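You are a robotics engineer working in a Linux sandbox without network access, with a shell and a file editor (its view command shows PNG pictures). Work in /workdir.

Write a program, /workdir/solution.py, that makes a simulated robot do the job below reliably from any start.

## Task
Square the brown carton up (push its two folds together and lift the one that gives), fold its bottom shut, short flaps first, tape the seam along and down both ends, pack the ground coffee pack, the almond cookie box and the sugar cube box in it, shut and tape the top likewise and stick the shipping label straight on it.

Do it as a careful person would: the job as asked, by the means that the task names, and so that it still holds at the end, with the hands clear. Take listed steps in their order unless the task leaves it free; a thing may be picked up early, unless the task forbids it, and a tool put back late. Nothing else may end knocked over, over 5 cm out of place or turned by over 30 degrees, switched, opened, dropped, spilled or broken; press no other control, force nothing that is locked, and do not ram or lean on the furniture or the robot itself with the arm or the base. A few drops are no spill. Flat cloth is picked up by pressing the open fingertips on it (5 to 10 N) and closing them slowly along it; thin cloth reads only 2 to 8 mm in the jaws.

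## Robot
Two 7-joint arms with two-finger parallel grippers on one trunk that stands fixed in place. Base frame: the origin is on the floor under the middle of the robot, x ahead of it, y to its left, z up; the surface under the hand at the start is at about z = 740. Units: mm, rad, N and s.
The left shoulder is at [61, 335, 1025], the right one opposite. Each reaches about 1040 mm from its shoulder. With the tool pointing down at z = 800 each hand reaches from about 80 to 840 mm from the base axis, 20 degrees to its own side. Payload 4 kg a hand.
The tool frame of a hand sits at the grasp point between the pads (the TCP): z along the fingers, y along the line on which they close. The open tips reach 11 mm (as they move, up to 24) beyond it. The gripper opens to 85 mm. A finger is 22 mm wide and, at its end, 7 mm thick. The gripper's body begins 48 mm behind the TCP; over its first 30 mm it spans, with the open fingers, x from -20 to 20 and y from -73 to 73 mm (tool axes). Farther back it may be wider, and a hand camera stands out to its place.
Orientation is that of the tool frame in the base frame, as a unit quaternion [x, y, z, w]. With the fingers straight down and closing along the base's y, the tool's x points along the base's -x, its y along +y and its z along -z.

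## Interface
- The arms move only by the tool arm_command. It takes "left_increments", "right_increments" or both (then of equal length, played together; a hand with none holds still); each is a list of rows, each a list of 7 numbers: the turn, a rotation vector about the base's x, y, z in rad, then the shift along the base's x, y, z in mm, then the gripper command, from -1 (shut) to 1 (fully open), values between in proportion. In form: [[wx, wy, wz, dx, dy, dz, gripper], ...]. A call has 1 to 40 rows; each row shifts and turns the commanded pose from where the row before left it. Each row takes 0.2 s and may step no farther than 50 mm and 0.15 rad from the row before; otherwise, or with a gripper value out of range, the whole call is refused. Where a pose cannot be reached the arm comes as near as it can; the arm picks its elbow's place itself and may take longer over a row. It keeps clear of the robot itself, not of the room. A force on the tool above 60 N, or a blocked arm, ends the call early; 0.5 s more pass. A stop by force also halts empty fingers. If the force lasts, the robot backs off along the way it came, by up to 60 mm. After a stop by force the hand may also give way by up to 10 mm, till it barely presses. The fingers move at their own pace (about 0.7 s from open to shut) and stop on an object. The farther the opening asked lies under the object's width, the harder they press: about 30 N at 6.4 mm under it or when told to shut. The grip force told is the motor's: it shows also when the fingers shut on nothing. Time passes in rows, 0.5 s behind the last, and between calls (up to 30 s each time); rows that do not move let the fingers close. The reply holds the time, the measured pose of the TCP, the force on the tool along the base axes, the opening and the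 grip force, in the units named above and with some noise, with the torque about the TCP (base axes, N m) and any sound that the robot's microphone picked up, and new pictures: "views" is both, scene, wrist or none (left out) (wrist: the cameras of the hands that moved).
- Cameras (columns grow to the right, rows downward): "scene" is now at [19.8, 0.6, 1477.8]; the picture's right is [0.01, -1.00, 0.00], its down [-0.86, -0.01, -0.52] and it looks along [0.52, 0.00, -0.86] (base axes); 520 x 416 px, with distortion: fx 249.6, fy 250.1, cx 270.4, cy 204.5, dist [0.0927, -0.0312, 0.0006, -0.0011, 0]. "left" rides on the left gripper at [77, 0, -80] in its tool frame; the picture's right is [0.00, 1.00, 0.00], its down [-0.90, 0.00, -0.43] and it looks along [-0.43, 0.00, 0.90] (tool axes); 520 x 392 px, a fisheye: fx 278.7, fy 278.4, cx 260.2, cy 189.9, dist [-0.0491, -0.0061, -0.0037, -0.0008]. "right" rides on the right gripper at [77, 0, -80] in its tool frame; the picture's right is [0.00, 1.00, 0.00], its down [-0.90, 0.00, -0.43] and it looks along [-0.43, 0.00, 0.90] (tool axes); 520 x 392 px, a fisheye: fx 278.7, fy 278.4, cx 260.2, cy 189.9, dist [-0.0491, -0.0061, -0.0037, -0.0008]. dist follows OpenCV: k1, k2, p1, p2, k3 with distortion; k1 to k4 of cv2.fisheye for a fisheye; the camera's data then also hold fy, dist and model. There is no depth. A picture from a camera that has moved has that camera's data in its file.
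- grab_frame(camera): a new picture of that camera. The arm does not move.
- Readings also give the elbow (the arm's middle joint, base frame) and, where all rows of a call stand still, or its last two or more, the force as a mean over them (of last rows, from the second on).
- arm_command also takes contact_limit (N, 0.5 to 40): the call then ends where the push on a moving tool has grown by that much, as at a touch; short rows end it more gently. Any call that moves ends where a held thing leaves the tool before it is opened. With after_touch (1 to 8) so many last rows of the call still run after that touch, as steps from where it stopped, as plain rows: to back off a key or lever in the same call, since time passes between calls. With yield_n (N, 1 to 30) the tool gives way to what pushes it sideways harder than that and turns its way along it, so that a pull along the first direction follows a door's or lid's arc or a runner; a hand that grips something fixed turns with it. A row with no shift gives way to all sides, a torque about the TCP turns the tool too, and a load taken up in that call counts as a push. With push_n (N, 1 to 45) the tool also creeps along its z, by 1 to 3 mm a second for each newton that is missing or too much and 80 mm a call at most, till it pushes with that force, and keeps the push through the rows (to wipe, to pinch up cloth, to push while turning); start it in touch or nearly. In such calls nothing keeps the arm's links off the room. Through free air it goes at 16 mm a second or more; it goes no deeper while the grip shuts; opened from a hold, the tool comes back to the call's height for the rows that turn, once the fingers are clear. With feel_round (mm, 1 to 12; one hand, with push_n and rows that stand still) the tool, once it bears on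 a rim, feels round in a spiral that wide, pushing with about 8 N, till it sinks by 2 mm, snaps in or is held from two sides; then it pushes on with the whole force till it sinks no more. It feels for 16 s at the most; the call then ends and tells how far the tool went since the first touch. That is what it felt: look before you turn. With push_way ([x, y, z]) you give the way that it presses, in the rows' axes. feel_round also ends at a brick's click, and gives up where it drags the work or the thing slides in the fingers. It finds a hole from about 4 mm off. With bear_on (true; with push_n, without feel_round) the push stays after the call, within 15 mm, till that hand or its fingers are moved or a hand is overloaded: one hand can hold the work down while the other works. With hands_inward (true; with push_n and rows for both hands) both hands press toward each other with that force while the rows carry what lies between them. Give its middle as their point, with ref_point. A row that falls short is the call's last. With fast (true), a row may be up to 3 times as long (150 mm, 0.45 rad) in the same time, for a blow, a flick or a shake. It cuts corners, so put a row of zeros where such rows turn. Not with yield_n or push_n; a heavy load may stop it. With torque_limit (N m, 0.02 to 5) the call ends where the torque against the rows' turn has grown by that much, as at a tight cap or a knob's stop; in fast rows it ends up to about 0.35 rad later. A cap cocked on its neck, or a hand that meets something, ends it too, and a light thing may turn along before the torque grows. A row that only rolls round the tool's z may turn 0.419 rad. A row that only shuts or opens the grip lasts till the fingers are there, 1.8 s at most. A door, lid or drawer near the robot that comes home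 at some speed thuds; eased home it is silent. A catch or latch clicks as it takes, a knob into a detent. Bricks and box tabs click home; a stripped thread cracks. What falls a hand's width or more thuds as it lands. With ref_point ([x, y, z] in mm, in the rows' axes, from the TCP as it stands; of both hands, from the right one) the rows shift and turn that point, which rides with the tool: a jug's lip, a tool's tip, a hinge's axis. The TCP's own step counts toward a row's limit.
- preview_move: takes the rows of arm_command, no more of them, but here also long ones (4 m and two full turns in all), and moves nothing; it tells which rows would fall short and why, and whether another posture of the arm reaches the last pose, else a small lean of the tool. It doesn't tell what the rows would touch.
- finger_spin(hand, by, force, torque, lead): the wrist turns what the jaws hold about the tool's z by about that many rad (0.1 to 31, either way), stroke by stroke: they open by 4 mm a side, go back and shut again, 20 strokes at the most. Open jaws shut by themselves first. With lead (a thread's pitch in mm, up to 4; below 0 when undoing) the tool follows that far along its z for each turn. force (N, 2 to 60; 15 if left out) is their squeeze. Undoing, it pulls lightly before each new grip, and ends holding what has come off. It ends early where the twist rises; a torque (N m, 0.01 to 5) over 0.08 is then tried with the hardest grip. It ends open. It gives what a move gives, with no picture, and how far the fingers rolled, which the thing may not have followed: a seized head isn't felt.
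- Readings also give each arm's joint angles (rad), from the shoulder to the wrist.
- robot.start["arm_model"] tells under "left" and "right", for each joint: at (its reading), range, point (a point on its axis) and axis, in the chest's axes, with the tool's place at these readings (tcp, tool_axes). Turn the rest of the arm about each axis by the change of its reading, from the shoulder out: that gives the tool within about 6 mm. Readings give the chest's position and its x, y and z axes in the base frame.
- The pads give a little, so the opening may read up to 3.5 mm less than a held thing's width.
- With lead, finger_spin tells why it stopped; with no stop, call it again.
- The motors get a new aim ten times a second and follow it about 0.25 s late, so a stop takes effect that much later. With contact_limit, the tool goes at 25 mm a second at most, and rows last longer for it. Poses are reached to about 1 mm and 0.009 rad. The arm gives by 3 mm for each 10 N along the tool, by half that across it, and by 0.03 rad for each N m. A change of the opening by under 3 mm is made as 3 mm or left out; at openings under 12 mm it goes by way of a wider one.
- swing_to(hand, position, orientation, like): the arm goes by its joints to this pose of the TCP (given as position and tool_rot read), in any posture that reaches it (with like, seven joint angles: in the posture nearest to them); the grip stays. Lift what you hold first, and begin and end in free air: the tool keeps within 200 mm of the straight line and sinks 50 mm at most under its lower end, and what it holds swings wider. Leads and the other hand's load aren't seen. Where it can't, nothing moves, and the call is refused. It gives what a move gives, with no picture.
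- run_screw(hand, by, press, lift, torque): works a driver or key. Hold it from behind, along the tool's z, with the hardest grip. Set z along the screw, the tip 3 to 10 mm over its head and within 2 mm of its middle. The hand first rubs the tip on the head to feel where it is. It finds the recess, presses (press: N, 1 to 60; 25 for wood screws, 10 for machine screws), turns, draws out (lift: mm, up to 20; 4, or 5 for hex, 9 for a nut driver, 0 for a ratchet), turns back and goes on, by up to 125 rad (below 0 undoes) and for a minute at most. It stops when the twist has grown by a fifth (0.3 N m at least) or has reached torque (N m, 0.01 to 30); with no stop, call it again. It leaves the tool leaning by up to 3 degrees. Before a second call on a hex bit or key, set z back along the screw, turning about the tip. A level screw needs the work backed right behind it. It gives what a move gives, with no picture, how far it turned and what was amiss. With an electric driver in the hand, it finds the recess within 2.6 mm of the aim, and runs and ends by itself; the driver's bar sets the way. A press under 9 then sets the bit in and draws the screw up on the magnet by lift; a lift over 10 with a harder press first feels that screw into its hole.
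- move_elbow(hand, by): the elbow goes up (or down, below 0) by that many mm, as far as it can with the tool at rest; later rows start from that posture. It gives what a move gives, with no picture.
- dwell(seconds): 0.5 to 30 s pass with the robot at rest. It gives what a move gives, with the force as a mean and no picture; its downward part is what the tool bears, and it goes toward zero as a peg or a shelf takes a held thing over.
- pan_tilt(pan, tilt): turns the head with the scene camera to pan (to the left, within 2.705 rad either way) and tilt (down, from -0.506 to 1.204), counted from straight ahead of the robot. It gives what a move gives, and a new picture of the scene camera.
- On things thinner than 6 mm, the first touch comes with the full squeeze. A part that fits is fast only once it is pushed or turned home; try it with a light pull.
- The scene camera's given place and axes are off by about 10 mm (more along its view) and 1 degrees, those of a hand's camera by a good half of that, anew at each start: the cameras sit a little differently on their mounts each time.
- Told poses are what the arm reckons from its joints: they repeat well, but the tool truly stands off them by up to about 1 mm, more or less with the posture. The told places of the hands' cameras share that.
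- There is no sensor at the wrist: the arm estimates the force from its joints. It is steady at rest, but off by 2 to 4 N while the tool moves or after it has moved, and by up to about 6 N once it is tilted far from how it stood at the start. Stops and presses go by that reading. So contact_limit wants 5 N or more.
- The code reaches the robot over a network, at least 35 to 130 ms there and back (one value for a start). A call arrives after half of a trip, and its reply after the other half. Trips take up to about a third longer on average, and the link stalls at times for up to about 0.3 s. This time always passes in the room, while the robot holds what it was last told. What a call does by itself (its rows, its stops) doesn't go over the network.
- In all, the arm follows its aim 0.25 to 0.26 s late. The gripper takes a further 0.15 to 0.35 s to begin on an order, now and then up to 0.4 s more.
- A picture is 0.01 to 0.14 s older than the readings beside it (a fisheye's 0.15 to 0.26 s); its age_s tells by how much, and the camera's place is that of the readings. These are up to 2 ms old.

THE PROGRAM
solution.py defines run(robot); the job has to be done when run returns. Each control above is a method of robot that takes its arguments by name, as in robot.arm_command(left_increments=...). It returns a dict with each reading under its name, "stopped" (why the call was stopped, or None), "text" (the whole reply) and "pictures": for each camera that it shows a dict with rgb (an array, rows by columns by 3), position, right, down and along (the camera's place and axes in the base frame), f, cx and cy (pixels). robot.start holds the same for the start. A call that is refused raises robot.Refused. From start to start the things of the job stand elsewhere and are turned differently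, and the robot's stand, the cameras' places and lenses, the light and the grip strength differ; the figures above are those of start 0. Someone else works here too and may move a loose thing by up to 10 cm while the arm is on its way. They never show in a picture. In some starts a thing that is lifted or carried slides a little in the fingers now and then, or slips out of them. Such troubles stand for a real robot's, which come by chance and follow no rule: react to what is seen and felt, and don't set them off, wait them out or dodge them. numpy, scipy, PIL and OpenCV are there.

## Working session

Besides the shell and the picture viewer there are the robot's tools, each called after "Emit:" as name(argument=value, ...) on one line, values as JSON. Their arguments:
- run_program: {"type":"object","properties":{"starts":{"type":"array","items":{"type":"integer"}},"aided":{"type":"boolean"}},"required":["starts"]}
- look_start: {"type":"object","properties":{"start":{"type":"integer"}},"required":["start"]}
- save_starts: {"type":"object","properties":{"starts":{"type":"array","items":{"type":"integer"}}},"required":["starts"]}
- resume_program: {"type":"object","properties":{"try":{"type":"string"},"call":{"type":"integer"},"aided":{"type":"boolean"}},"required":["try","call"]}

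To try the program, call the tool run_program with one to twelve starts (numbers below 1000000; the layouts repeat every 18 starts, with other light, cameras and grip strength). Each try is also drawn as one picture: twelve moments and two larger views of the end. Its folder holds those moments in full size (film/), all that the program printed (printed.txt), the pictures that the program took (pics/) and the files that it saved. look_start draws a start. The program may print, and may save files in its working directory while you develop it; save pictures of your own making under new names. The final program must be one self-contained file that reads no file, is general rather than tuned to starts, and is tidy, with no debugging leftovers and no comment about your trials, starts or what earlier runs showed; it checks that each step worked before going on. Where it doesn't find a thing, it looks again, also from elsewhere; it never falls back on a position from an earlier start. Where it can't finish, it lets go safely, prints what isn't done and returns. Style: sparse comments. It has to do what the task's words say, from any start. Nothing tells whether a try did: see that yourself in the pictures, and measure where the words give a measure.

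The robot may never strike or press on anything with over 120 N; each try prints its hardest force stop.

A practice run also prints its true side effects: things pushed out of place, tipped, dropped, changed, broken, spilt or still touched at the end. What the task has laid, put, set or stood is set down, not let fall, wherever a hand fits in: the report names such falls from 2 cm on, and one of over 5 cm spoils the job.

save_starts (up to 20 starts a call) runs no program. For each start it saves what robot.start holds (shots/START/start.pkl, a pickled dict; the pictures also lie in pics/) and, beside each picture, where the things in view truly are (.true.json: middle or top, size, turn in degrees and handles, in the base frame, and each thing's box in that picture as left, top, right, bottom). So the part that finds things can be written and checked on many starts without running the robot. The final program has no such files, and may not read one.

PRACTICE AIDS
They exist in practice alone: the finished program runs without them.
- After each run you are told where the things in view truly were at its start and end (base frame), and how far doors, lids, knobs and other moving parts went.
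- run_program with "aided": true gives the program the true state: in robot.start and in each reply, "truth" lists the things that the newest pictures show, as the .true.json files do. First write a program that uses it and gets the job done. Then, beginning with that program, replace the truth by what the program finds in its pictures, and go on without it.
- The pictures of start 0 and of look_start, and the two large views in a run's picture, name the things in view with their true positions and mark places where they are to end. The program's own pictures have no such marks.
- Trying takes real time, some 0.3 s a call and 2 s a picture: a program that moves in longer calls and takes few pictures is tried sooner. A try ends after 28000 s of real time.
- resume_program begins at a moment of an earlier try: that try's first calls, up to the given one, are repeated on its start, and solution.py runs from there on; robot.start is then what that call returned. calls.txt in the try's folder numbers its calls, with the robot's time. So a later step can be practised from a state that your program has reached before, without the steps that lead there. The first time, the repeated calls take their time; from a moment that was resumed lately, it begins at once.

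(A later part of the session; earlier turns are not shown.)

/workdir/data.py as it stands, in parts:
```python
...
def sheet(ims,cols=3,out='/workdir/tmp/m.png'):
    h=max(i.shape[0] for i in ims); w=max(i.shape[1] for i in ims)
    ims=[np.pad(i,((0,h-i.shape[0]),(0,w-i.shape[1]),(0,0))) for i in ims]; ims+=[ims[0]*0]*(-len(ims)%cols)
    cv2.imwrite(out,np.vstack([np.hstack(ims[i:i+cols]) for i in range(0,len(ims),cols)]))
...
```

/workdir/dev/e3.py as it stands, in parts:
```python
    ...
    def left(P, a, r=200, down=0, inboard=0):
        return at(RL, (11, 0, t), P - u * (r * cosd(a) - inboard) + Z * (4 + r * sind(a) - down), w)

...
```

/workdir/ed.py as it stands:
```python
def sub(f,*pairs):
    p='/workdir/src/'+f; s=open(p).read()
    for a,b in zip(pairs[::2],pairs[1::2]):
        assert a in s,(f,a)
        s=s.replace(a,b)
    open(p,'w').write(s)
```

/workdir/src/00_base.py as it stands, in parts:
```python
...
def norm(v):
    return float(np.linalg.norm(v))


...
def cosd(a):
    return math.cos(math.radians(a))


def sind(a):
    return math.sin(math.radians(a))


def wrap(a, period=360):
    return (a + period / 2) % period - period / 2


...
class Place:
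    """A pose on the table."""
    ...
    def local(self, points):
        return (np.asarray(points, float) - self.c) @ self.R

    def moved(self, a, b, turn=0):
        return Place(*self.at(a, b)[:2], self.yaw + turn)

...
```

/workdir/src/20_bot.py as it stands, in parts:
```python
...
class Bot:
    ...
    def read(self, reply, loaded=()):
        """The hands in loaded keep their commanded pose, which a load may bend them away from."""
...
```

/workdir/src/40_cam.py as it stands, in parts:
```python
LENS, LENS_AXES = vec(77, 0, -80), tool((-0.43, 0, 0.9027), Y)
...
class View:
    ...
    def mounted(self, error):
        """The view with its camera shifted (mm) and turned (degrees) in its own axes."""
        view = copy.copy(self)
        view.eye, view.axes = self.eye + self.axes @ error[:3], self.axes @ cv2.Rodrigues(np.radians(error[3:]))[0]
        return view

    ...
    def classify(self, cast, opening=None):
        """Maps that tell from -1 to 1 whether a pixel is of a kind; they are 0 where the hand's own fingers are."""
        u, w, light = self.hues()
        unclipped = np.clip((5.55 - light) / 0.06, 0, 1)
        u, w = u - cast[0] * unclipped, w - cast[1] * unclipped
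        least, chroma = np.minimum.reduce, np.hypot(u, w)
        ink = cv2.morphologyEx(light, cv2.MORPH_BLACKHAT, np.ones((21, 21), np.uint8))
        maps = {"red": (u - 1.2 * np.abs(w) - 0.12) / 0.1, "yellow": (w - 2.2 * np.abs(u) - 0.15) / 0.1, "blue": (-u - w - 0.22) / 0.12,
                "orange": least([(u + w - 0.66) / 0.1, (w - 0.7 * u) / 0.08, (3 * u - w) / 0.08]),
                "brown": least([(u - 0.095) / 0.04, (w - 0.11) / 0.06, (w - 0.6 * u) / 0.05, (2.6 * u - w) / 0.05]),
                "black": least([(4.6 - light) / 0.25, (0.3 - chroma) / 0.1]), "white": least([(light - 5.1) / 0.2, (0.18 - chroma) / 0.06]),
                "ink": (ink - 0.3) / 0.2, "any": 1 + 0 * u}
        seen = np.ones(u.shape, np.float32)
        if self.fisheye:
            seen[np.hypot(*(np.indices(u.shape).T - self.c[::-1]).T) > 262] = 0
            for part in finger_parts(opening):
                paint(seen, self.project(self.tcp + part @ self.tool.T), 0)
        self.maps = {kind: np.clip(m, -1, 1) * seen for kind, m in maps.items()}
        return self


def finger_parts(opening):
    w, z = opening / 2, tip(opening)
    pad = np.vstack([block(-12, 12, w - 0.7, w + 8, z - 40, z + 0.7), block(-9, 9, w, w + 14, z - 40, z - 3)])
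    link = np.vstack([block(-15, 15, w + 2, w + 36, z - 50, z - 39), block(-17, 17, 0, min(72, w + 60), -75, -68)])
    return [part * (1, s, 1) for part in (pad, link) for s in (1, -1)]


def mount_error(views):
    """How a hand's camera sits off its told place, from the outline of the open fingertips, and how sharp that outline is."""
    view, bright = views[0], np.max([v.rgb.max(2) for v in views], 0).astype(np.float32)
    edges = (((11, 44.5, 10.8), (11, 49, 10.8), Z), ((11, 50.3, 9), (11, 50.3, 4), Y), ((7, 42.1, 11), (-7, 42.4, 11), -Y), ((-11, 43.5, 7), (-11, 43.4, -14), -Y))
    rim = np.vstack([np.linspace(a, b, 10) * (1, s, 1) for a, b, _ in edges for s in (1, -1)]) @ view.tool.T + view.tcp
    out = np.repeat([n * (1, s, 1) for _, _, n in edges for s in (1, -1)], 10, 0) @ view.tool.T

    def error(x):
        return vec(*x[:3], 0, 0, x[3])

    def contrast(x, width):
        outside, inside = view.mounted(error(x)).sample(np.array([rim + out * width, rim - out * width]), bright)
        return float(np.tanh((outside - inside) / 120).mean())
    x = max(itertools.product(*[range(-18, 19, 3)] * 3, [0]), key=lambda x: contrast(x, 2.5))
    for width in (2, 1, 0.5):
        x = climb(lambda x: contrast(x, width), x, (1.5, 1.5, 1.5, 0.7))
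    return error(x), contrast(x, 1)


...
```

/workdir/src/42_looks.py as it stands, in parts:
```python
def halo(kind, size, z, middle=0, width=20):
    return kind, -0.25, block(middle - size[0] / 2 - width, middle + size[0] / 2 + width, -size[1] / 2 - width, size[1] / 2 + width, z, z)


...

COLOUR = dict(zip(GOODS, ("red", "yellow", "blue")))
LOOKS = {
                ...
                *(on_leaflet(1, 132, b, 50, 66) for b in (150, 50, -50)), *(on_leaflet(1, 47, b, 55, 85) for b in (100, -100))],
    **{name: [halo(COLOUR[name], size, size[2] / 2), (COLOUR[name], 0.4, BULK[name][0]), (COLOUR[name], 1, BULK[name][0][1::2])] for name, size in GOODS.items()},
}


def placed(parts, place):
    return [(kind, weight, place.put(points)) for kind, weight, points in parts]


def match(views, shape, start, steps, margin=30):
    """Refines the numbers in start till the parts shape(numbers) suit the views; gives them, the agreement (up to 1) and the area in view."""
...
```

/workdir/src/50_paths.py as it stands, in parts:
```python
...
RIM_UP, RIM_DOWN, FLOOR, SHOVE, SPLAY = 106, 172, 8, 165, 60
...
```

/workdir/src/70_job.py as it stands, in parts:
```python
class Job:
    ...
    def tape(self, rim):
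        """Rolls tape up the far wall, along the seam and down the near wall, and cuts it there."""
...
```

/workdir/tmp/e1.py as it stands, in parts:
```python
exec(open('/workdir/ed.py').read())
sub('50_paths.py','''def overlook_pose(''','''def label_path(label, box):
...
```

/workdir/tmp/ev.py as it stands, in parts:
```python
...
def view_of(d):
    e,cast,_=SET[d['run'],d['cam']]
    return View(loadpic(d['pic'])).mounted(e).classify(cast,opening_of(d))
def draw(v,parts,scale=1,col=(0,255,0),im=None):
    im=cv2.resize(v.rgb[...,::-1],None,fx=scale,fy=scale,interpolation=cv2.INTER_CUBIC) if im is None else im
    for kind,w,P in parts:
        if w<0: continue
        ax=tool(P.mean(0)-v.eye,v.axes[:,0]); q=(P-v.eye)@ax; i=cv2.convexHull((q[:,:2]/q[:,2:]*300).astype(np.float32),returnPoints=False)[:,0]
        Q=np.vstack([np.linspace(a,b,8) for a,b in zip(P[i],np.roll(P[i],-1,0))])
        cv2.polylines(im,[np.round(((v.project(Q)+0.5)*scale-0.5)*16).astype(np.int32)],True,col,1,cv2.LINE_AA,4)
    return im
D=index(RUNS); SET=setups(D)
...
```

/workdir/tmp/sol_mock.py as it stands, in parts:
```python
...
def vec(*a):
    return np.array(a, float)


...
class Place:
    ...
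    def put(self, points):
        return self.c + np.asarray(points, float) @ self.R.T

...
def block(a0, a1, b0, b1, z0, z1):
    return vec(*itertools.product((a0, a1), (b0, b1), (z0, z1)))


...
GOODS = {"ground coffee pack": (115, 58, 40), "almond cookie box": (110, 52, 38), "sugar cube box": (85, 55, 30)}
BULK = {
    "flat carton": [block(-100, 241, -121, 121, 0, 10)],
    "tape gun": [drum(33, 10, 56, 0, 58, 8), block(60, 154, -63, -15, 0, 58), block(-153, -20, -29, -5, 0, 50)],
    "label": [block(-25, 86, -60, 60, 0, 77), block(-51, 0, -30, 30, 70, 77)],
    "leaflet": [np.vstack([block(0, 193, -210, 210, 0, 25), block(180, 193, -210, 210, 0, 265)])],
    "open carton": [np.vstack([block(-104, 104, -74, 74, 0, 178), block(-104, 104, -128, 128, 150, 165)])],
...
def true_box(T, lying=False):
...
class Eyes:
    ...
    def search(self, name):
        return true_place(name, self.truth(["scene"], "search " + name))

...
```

View /workdir/tmp/m.png

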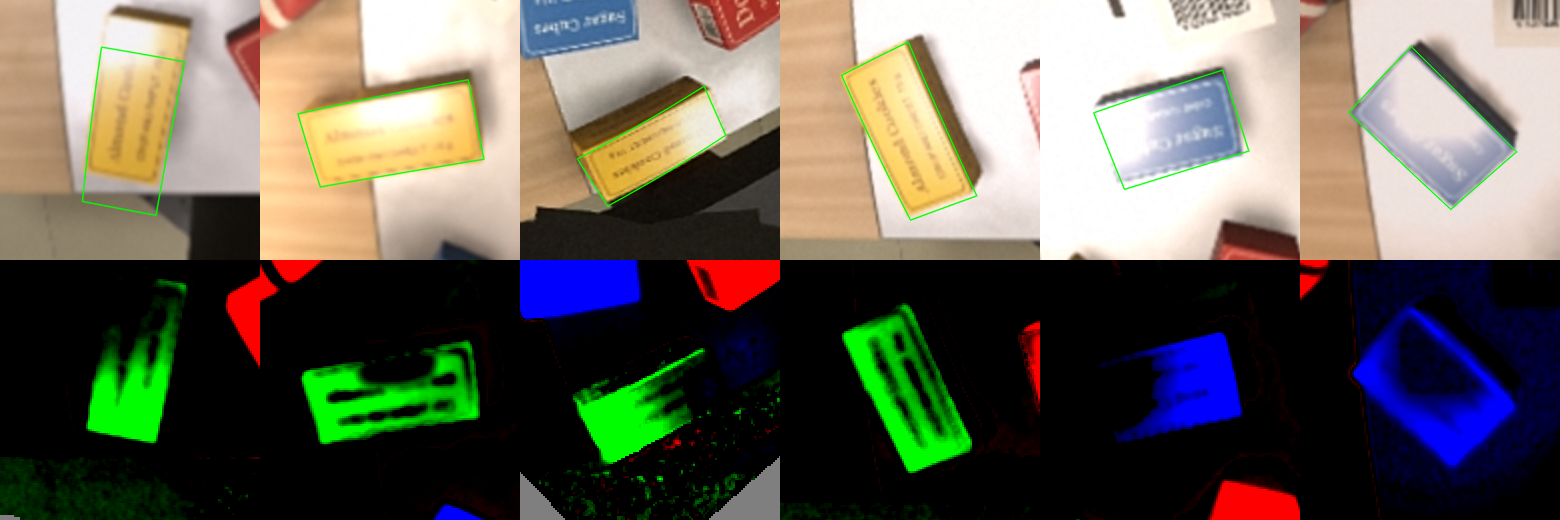

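```bash
cd /workdir; python3 - <<'E'
exec(open('/workdir/ed.py').read())
sub('40_cam.py','''(((11, 44.5, 10.8), (11, 49, 10.8), Z), ((11, 50.3, 9), (11, 50.3, 4), Y), ((7, 42.1, 11), (-7, 42.4, 11), -Y), ((-11, 43.5, 7), (-11, 43.4, -14), -Y))''',
'''(((10, 44.5, 8.8), (10, 49, 8.8), Z), ((10, 50.3, 7), (10, 50.3, 2), Y), ((6, 42.1, 9), (-8, 42.4, 9), -Y), ((-12, 43.5, 5), (-12, 43.4, -16), -Y))''',
'block(-12, 12, w - 0.7, w + 8, z - 40, z + 0.7), block(-9, 9, w, w + 14, z - 40, z - 3)','block(-13, 11, w - 0.7, w + 8, z - 42, z - 1), block(-10, 8, w, w + 14, z - 42, z - 5)',
'z - 50, z - 39)','z - 52, z - 41)',
'''        """The view with its camera shifted (mm) and turned (degrees) in its own axes."""
        view = copy.copy(self)
        view.eye, view.axes = self.eye + self.axes @ error[:3], self.axes @ cv2.Rodrigues(np.radians(error[3:]))[0]
''','''        """The view with its camera shifted (mm) and turned about the fingertips (degrees), both in its own axes."""
        view, pivot = copy.copy(self), (vec(0, 0, 8) - LENS) @ LENS_AXES
        view.axes = self.axes @ cv2.Rodrigues(np.radians(error[3:]))[0]
        view.eye = self.eye + self.axes @ (error[:3] + pivot) - view.axes @ pivot
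''',
'"yellow": (w - 2.2 * np.abs(u) - 0.15) / 0.1,','"yellow": least([w - 1.7 * u - 0.1, w - 0.27]) / 0.1,',
'''        seen = np.ones(u.shape, np.float32)
''','''        for kind in ("red", "yellow", "blue"):
            maps[kind] = np.maximum(maps[kind], np.clip((light - 5.25) / 0.2, 0, 0.7) - 1)
        seen = np.ones(u.shape, np.float32)
''')
sub('42_looks.py','return kind, -0.25, block','return kind, -0.5, block',
'''**{name: [halo(COLOUR[name], size, size[2] / 2), (COLOUR[name], 0.4, BULK[name][0]), (COLOUR[name], 1, BULK[name][0][1::2])] for name, size in GOODS.items()},
}
''','''**{name: goods_looks(COLOUR[name], *size) for name, size in GOODS.items()},
}


def tube_looks(lean=8):
    """The squared carton lying on a short wall; it leans to the left."""
    walls = block(-121, 121, -73, 73, 0, 208 * cosd(lean))
    return [halo("brown", (242, 146 + 208 * sind(lean)), 200), ("brown", 1, walls + np.outer(walls[:, 2] - 103, Y * sind(lean)))]


def open_looks(rim, angles):
    """The carton with its flaps (far, near, left, right) standing out by those angles."""
    parts = [("brown", 1, block(-104, 104, -74, 74, rim - 60, rim - 2))]
    for out, angle in zip((X, -X, Y, -Y), angles):
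        half, away, z = (68, 102, rim - 4) if out[0] else (99, 72, rim)
        axes = np.array([np.cross(Z, out), out * cosd(angle) - Z * sind(angle), Z * cosd(angle) + out * sind(angle)])
        parts.append(("brown", 1, block(-half, half, -2, 2, 0, 70) @ axes + out * away + Z * z))
    return parts


def shut_looks(top, seam):
    """The shut carton; its seam is a dark line or lies under tape."""
    strip = ("ink", 8, block(-98, 98, -0.8, 0.8, top, top)) if seam == "ink" else ("orange", 0.5, block(-104, 104, -24, 24, top, top))
    return [halo("brown", (208, 148), top, 0, 12), ("any", 0, block(-108, 108, -78, 78, 0, top - 60)), ("brown", 1, block(-104, 104, -74, 74, top - 90, top)), strip]
''','''COLOUR = dict(''','''def goods_looks(kind, a, b, c):
    body = block(-a / 2, a / 2, -b / 2, b / 2, 0, c)
    return [halo(kind, (a, b), c / 2), (kind, 0.5, body), (kind, 2, body[1::2]), (kind, 0.6, block(7 - a / 2, a / 2 - 7, 7 - b / 2, b / 2 - 7, c, c))]


COLOUR = dict(''',
'''def placed(parts, place):
    return [(kind, weight, place.put(points)) for kind, weight, points in parts]
''','''def placed(parts, place, shear=0):
    return [(kind, weight, place.put(points + np.outer(points[:, 1], X * sind(shear)))) for kind, weight, points in parts]
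''')
E
rm tmp/setups.pkl
cat > tmp/s3.py <<'E'
exec(open('/workdir/tmp/ev.py').read())
rows={}; rng=np.random.default_rng(0); ims=[]
for i,d in enumerate(D):
    if not d['tag'].startswith('carton') or d['cam']=='scene' or not re.search(sys.argv[1],d['tag']+' '+d['cam']): continue
    st=d['tag'][7:]; TT={**D[i+1]['truth'],**d['truth']}; T=true_box(TT,st=='lying')
    if T is None: continue
    v=view_of(d); g=T.moved(*rng.normal(size=2)*6,rng.normal()*2); rim=RIM_DOWN if 'bottom' in st else RIM_UP
    if st=='lying': shape=lambda x:placed(tube_looks(),Place(*x)); x0,steps=[],[]
    elif 'open' in st: shape=lambda x:placed(open_looks(rim,x[4:]),Place(*x[:3]),x[3]); x0,steps=[0,5,5,20,20],[2,15,15,15,15]
    else: shape=lambda x:placed(shut_looks(rim+4,'ink' if d['cam']=='left' else 'tape'),Place(*x[:3]),x[3]); x0,steps=[0],[2]
    x,q,a=match([v],shape,[*g.c[:2],g.yaw,*x0],[8,8,4,*steps],50)
    p=Place(*x[:3]); e=np.r_[T.local(p.c)[:2],wrap(p.yaw-T.yaw),q,x[3:]]; rows.setdefault((st,d['cam']),[]).append(e)
    bad=norm(e[:2])>5 or abs(e[2])>2
    if bad: print(d['run'],d['tag'],d['cam'],e.round(1),'%.2f'%q)
    ims.append((-norm(e[:2])-2*abs(e[2]),cv2.resize(draw(v,shape(x),2),None,fx=0.375,fy=0.375,interpolation=cv2.INTER_AREA)))
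for n,r in sorted(rows.items()): r=np.array(r); print(n,len(r),'med',np.median(r,0),'sd',1.48*np.median(np.abs(r-np.median(r,0)),0)[:3],'minq %.2f'%r[:,3].min())
sheet([i[1] for i in sorted(ims,key=lambda i:i[0])[:8]],4,sys.argv[2])
E
python3 -c "exec(open('/workdir/tmp/ev.py').read())"; python3 tmp/s3.py 'lying|shut' tmp/m.png > tmp/k1 2>&1 & python3 tmp/s3.py 'open.*right' tmp/m2.png > tmp/k2 2>&1; wait; cat tmp/k1 tmp/k2
```

```text
024_start17 carton shut, bottom up left [-6.3  0.5 -0.4  0.8  2.2] 0.84
024_start9 carton shut, bottom up left [-5.9 -0.6 -0.5  0.8  3.4] 0.80
032_start0 carton shut, bottom up left [-10.4   0.6   0.3   0.8   7.3] 0.76
032_start1 carton shut, bottom up left [-6.   0.3 -0.7  0.8  3.1] 0.81
032_start1 carton shut right [ 5.5  0.6  0.5  0.8 -0.7] 0.83
032_start13 carton shut, bottom up left [-6.8  0.6 -0.1  0.8  2.7] 0.78
032_start13 carton shut right [ 6.6  0.5  0.1  0.8 -0.3] 0.82
032_start13 carton shut right [ 5.6  3.6 -1.1  0.5 -0.9] 0.45
032_start15 carton shut, bottom up left [-6.2  0.3 -0.4  0.8  1.3] 0.80
032_start15 carton shut right [ 4.6  3.4 -0.1  0.5  0.3] 0.49
032_start2 carton lying right [ 6.1 -1.8  1.3  0.9] 0.91
032_start2 carton shut right [6.9 2.3 0.4 0.8 2. ] 0.80
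032_start5 carton shut, bottom up left [-5.8  7.6  2.6  0.7 -0.5] 0.69
032_start6 carton shut, bottom up left [-5.1  0.3 -0.1  0.9  4. ] 0.86
032_start8 carton shut, bottom up right [-7.   0.9 -0.7  0.9  3.3] 0.87
('lying', 'right') 15 med [-0.58  0.4  -0.14  0.93] sd [4.21 1.46 0.73] minq 0.91
('shut', 'left') 8 med [ 3.04  0.17  0.08  0.8  -1.08] sd [1.15 0.97 0.18] minq 0.75
('shut', 'right') 12 med [ 3.12  2.09  0.03  0.81 -0.06] sd [1.23 2.19 0.41] minq 0.45
('shut, bottom up', 'left') 15 med [-5.15  0.3  -0.35  0.8   2.77] sd [1.57 0.42 0.43] minq 0.69
('shut, bottom up', 'right') 12 med [-1.49  1.01 -0.32  0.87  2.1 ] sd [2.27 0.59 0.49] minq 0.85
024_start14 carton open, bottom up right [ 5.3  3.3 -0.9  0.6  2.8 -7.   4.8 -3.9  1.5] 0.64
024_start17 carton open, bottom up right [ 6.2  0.4 -0.1  0.6 -0.2 -5.3  4.  -0.4 -1.5] 0.63
024_start9 carton open, bottom up right [-3.6  4.3 -0.   0.6  1.2  1.8 -2.6 -2.9  1.3] 0.61
026_start14 carton open, bottom up right [ 11.4  14.9   0.2   0.6   4.5 -11.5  10.7 -12.5  10.2] 0.61
026_start9 carton open, bottom up right [11.3  7.1 -0.   0.6  1.7 -9.4  9.9 -4.9  3.8] 0.59
032_start0 carton open, bottom up right [ 13.6   8.2   0.9   0.7   1.8 -11.3  10.9  -6.8   5.4] 0.66
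032_start1 carton open, bottom up right [ 4.1  3.3  0.1  0.7  0.4 -1.6  1.1 -2.7  0.9] 0.67
032_start1 carton open right [ 7.3 -2.   0.7  0.7 -0.8 -4.1  1.2 36.1 37.8] 0.72
032_start12 carton open, bottom up right [ 11.8   5.7  -0.4   0.6   0.4 -10.2   8.4  -5.9   3.4] 0.56
032_start13 carton open, bottom up right [ 0.5  5.9  0.6  0.6  1.7 -0.1 -1.  -4.3  2.9] 0.61
032_start15 carton open, bottom up right [ 5.1 -0.7  0.5  0.6  0.8 -5.1  4.7  0.9 -2.3] 0.65
032_start2 carton open, bottom up right [ 7.2 -0.9  0.6  0.7  0.8 -3.2  1.2  0.7 -2. ] 0.69
032_start2 carton open, bottom up right [ 2.5  4.4 -0.4  0.6  1.2 -1.8 -0.5 19.8 13.9] 0.65
032_start3 carton open, bottom up right [ 9.5  5.6  0.4  0.7  1.1 -6.   5.3 -5.6  4.3] 0.68
032_start5 carton open, bottom up right [ 9.1  3.6  0.2  0.7  1.4 -7.4  6.1 -3.8  2.3] 0.68
032_start6 carton open, bottom up right [  1.6  13.8  -0.4   0.6  -0.1  -2.9   1.6 -11.1  10. ] 0.59
032_start6 carton open right [ 6.9  3.9 -0.1  0.7 -1.2 -4.7  1.2 26.4 43.7] 0.73
032_start8 carton open, bottom up right [-6.5  2.1 -0.5  0.6  2.3 -0.5 -0.2 18.4 15.5] 0.60
032_start8 carton open right [ 6.5  4.4 -0.2  0.7 -1.5 -5.5  1.7 30.2 39. ] 0.73
('open', 'right') 21 med [ 1.72  2.13 -0.07  0.94 -1.89  0.15 -3.14 35.79 40.08] sd [1.89 2.2  0.37] minq 0.71
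('open, bottom up', 'right') 25 med [ 2.5   3.31  0.11  0.64  1.67 -2.55  1.25 -0.41  5.35] sd [7.34 3.55 0.62] minq 0.56
```

```bash
cd /workdir; ls -la tmp/m.png tmp/m2.png; python3 -c "
import cv2,numpy as np
cv2.imwrite('tmp/m3.png',np.vstack([cv2.imread('tmp/m.png'),cv2.imread('tmp/m2.png')]))"
```

```text
-rw-r--r-- 1 agent agent 1399240 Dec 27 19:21 tmp/m.png
-rw-r--r-- 1 agent agent 1451247 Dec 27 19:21 tmp/m2.png
```

View /workdir/tmp/m3.png

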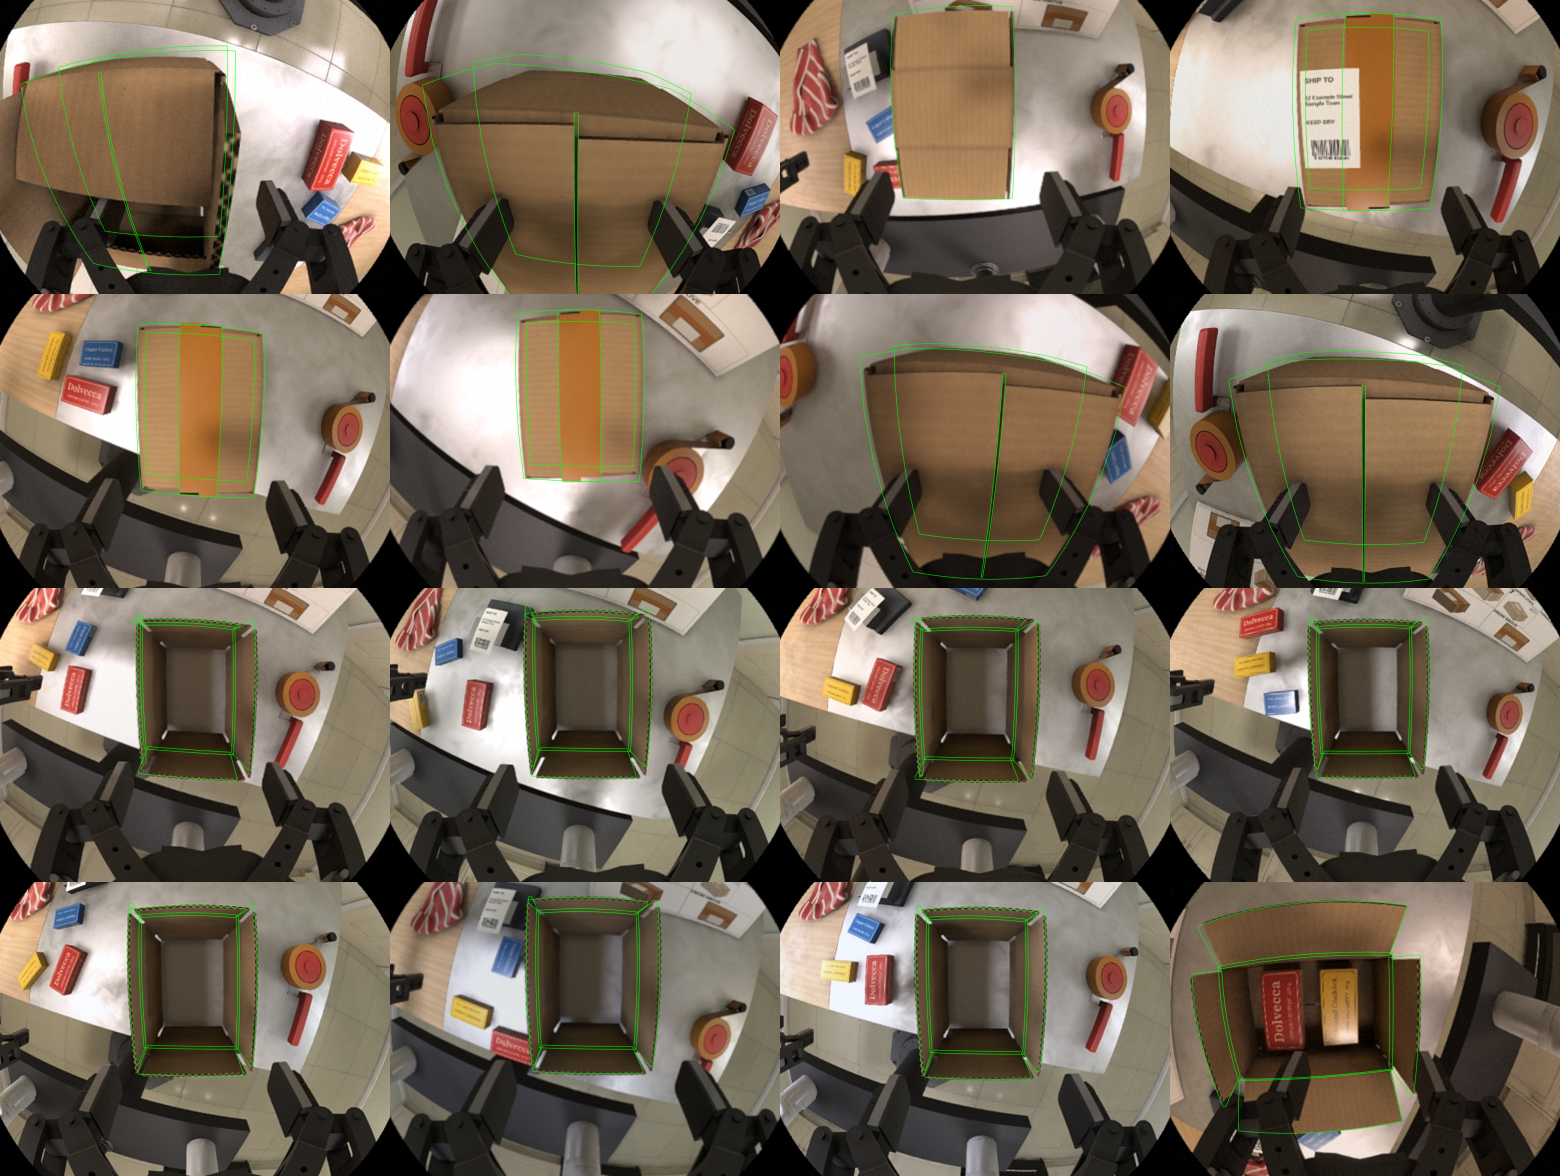

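```bash
cd /workdir; wc -l src/*.py; cat src/00_base.py src/05_dbg.py
```

```text
  140 src/00_base.py
  137 src/05_dbg.py
   85 src/10_arm.py
  155 src/20_bot.py
   61 src/30_shapes.py
  145 src/40_cam.py
   95 src/42_looks.py
   86 src/45_truth.py
  178 src/50_paths.py
  159 src/60_plan.py
  463 src/70_job.py
 1704 total
"""Sets up a flat carton, tapes its bottom, packs three goods, tapes its top and labels it. Units: mm, degrees, N."""
import copy
import itertools
import math
import re

import cv2
import numpy as np
from scipy.optimize import minimize
from scipy.spatial import ConvexHull
from scipy.spatial.transform import Rotation as Rot

X, Y, Z = np.eye(3)
HANDS = ("left", "right")
SIDE, OTHER = {"left": 1, "right": -1}, {"left": "right", "right": "left"}
SHOULDER = {h: np.array([61.0, 335 * s, 1025]) for h, s in SIDE.items()}
TABLE = 740.0
SAFE = 1030.0


class Trouble(Exception):
    """A step didn't work."""


class Slipped(Trouble):
    """The held thing left the hand."""


class Short(Trouble):
    """The arm fell short of a pose."""


def vec(*a):
    return np.array(a, float)


def norm(v):
    return float(np.linalg.norm(v))


def unit(v):
    return np.asarray(v, float) / norm(v)


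def cosd(a):
    return math.cos(math.radians(a))


def sind(a):
    return math.sin(math.radians(a))


def wrap(a, period=360):
    return (a + period / 2) % period - period / 2


def rot(axis, deg):
    return Rot.from_rotvec(unit(axis) * math.radians(deg)).as_matrix()


def turn_between(a, b):
    return Rot.from_matrix(b @ a.T).as_rotvec()


class Place:
    """A pose on the table."""

    def __init__(self, x, y, yaw):
        c, s = cosd(yaw), sind(yaw)
        self.yaw, self.c, self.R = yaw, vec(x, y, TABLE), np.array([[c, -s, 0], [s, c, 0], [0, 0, 1]])
        self.e1, self.e2 = self.R[:, 0], self.R[:, 1]

    def at(self, a, b, z=0):
        return self.c + self.R @ (a, b, z)

    def put(self, points):
        return self.c + np.asarray(points, float) @ self.R.T

    def local(self, points):
        return (np.asarray(points, float) - self.c) @ self.R

    def moved(self, a, b, turn=0):
        return Place(*self.at(a, b)[:2], self.yaw + turn)

    def toward(self, other, k):
        return Place(*(self.c + (other.c - self.c) * k)[:2], self.yaw + wrap(other.yaw - self.yaw) * k)


def tool(z, x):
    """Tool axes with the fingers along z and the camera's side towards x."""
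    z = unit(z)
    x = unit(np.asarray(x, float) - z * np.dot(x, z))
    return np.column_stack([x, np.cross(z, x), z])


def tip(opening):
    """How far the fingertips reach beyond the TCP."""
    return math.sqrt(57.5**2 - (opening / 2 - 5.5)**2) - 33


def tips_at(R, point, opening, edge=0):
    """The pose (place, axes, opening) that has the fingertips' middle, or their edge along the tool's x, at point."""
    return np.asarray(point, float) - R @ (edge, 0, tip(opening)), R, opening


def touching(R, point, n, opening):
    """The pose in which the fingertips, pushing along n, just touch the plane through point."""
    return tips_at(R, point - n * (11 * abs(R[:, 0] @ n) + (opening / 2 + 7) * abs(R[:, 1] @ n)), opening)


def within_reach(h, point, R):
    """The axes R of a hand that points down, leaned towards its shoulder as far as it must to reach point."""
    way = (point - SHOULDER[h]) * (1, 1, 0)
    most = math.sqrt(680**2 - (point[2] - 755)**2)
    return rot(np.cross(way, Z), np.clip((norm(way) - most) / 4.5, 0, 40)) @ R


def reaching(h, pose):
    return pose[0], within_reach(h, pose[0], pose[1]), pose[2]


def shifted(pose, d):
    return (pose[0] + d, *pose[1:])


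def wrist(h, pose):
    """The wrist's place, seen from the shoulder."""
    return pose[0] - pose[1][:, 2] * 310 - SHOULDER[h]


def raised(h, pose, z):
    """The pose lifted to that height, and drawn towards the shoulder if the arm is too short for it."""
    if pose[0][2] >= z:
        return pose
    pose = shifted(pose, Z * (z - pose[0][2]))
    way, up = wrist(h, pose) * (1, 1, 0), wrist(h, pose)[2]
    return shifted(pose, -unit(way) * max(0, norm(way) - math.sqrt(720**2 - up**2)))


FORWARD = tool(-Z, X)

import json, pickle, base64, sys, os, time, traceback
LOG, SEEN = open("log.txt", "w"), open("seen.jsonl", "w")
MOCK = [float(os.environ["MOCK_DROOP"])] if "MOCK_DROOP" in os.environ else None
RESUME, UNTIL, PEEK = None, 99, True
KNOWN, START = None, [-1]
np.set_printoptions(precision=2, suppress=True)


def dbg(*a):
    print(*a, file=LOG, flush=True)


class Counter:
    def __init__(self, robot):
        self.robot, self.start, self.Refused, self.calls = robot, robot.start, robot.Refused, 0

    def __getattr__(self, name):
        def call(**k):
            self.calls += 1
            COUNT[0] = self.calls
            return getattr(self.robot, name)(**k)
        return call


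COUNT, JOB = [0], [None]


def dbg_robot(robot):
    pic = robot.start["pictures"]["scene"]
    START[0] = KNOWN["F"].get("%.2f%.2f" % (pic["cx"], pic["f"]), -1)
    return Counter(robot)


def dbg_where():
    f = sys._getframe()
    while f and not (isinstance(f.f_locals.get("self"), Job) and f.f_code.co_name not in ("<lambda>", "park", "look_over", "roll")):
        f = f.f_back
    return "%s:%d" % (f.f_code.co_name, f.f_lineno) if f else ""


def dbg_call(b):
    r = b.last
    s = "#%d %s t=%.0f" % (COUNT[0], dbg_where(), r["t"])
    for h in HANDS:
        s += " |%s %s F%s w%.0f" % (h[0], ",".join("%.0f" % x for x in b.p[h]), ",".join("%.0f" % x for x in b.force[h]), b.width[h])
    if r.get("heard"):
        s += " heard=%s" % r["heard"]
    if r.get("stopped"):
        s += " STOP " + r["stopped"][11:].replace("the force on the tool changed by as much as was asked; the commanded pose now lies on the row's line, as far along as the tool got", "touch")
    dbg(s)
    dbg("        q", " | ".join(",".join("%.2f" % x for x in b.q[h]) + " e" + ",".join("%.0f" % x for x in r[h + "_elbow"]) + " g%.0f" % r[h + "_grip_force"] for h in HANDS))
    for line in r["text"].split("\n"):
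        if "out of reach" in line:
            dbg("   SHORT", line.replace("out of reach, approached as far as the arm can", "")[:200])


def dbg_truth(r, tag, cam):
    T = {t["name"].replace("brown carton ", ""): t for t in r.get("truth", [])}
    if not MOCK:
        print(json.dumps({"call": COUNT[0], "tag": tag, "cam": cam, "truth": T, "hands": {k: v for k, v in r.items() if k.endswith(("position", "tool_rot", "grip_width"))}}), file=SEEN, flush=True)
    return T


def dbg_line(T, tag):
    c = T.get("brown carton")
    s = "   T %s " % tag + ("c=%s yaw=%s tilt=%s " % (",".join("%.0f" % x for x in c["centre"]), c["yaw"], c["tilt"]) if c else "")
    s += " ".join("%s=%.0f" % ("".join(w[0] for w in n.split()[:2]), t["now"]) for n, t in sorted(T.items()) if "now" in t)
    if c and tag.startswith(("stow", "open", "label", "shut")):
        box = true_box(T)
        for n, t in T.items():
            if (n in GOODS or n == "shipping label") and norm(box.local(t["centre"])[:2]) < 130:
                s += " %s@%s,%d,%d" % (n.split()[1], ",".join("%.0f" % x for x in box.local(t["centre"])), wrap(t["yaw"] - box.yaw - 90, 180), t["tilt"])
    dbg(s)


def dbg_peek(b, tag, cam="scene"):
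    if PEEK and not MOCK:
        T = dbg_truth(b.robot.grab_frame(camera=cam), "peek " + tag, cam)
        if T:
            dbg_line(T, tag)


def dbg_roller(b, gun, box, mark):
    A = b.R["right"] @ gun.R.T
    p = box.local(b.p["right"] + A @ (ROLLER - gun.p))
    dbg("   roller %.1f %.1f %.1f lean %.1f  aim %.1f %.1f  F %s" % (*p, math.degrees(math.atan2(-A[:, 0] @ box.e1, -A[2, 0])), mark[0], mark[1], np.round(b.force["right"] @ box.R, 1)))


def dbg_inspect(job, rim):
    if MOCK or UNTIL > 20:
        return
    b, box = job.bot, job.box
    job.park("right")
    for R, eye in ((tool(-Z + box.e1 * 1.0, box.e1), box.at(-220, 0, rim + 200)), (tool(-Z - box.e1 * 0.1, box.e1), box.at(250, 0, rim + 130))):
        p = eye - R @ (77, 0, -80)
        try:
            b.travel({"right": [(p, R, 85)]}, settle=1)
        except Trouble:
            pass
        dbg_peek(b, "inspect", "right")


def dbg_route(b, routes, paths):
    pass


def dbg_stage(job, k, name):
    JOB[0] = job
    if RESUME:
        state = pickle.loads(base64.b64decode(RESUME))
        if k < state["k"]:
            return True
        if k == state["k"]:
            job.bot.robot.calls = COUNT[0] = state["calls"]
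            job.places = {n: Place(*v) for n, v in state["places"].items()}
            job.box, job.droops = state["box"] and Place(*state["box"]), state["droops"]
            job.depth = ground({n: Place(*v) for n, v in state["first"].items()})
            job.first = state["first"]
            job.bot.aim, job.bot.grip = state["aim"], state["grip"]
            job.eyes.__dict__.update(state["eyes"])
    flat = {n: (*p.c[:2], p.yaw) for n, p in job.places.items()}
    if k == 1:
        job.first = flat
    state = dict(k=k, calls=COUNT[0], places=flat, box=job.box and (*job.box.c[:2], job.box.yaw), droops=job.droops, first=getattr(job, "first", None),
                 aim=job.bot.aim, grip=job.bot.grip, eyes={a: v for a, v in job.eyes.__dict__.items() if a != "bot"})
    with open("stage%d.txt" % k, "w") as f:
        f.write(base64.b64encode(pickle.dumps(state)).decode())
    dbg("== %d %s  call %d t=%.0f" % (k, name, COUNT[0], job.bot.last["t"]), job.box and "box %.0f %.0f %.1f" % (*job.box.c[:2], job.box.yaw) or "")
    return k >= UNTIL


def dbg_fail(job, trouble):
    dbg("FAILED", trouble, "|", " ".join("%s:%d" % (f.name, f.lineno) for f in traceback.extract_tb(trouble.__traceback__)))
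    dbg_peek(job.bot, "failed")
    for h in HANDS:
        dbg_peek(job.bot, "failed", h)
```

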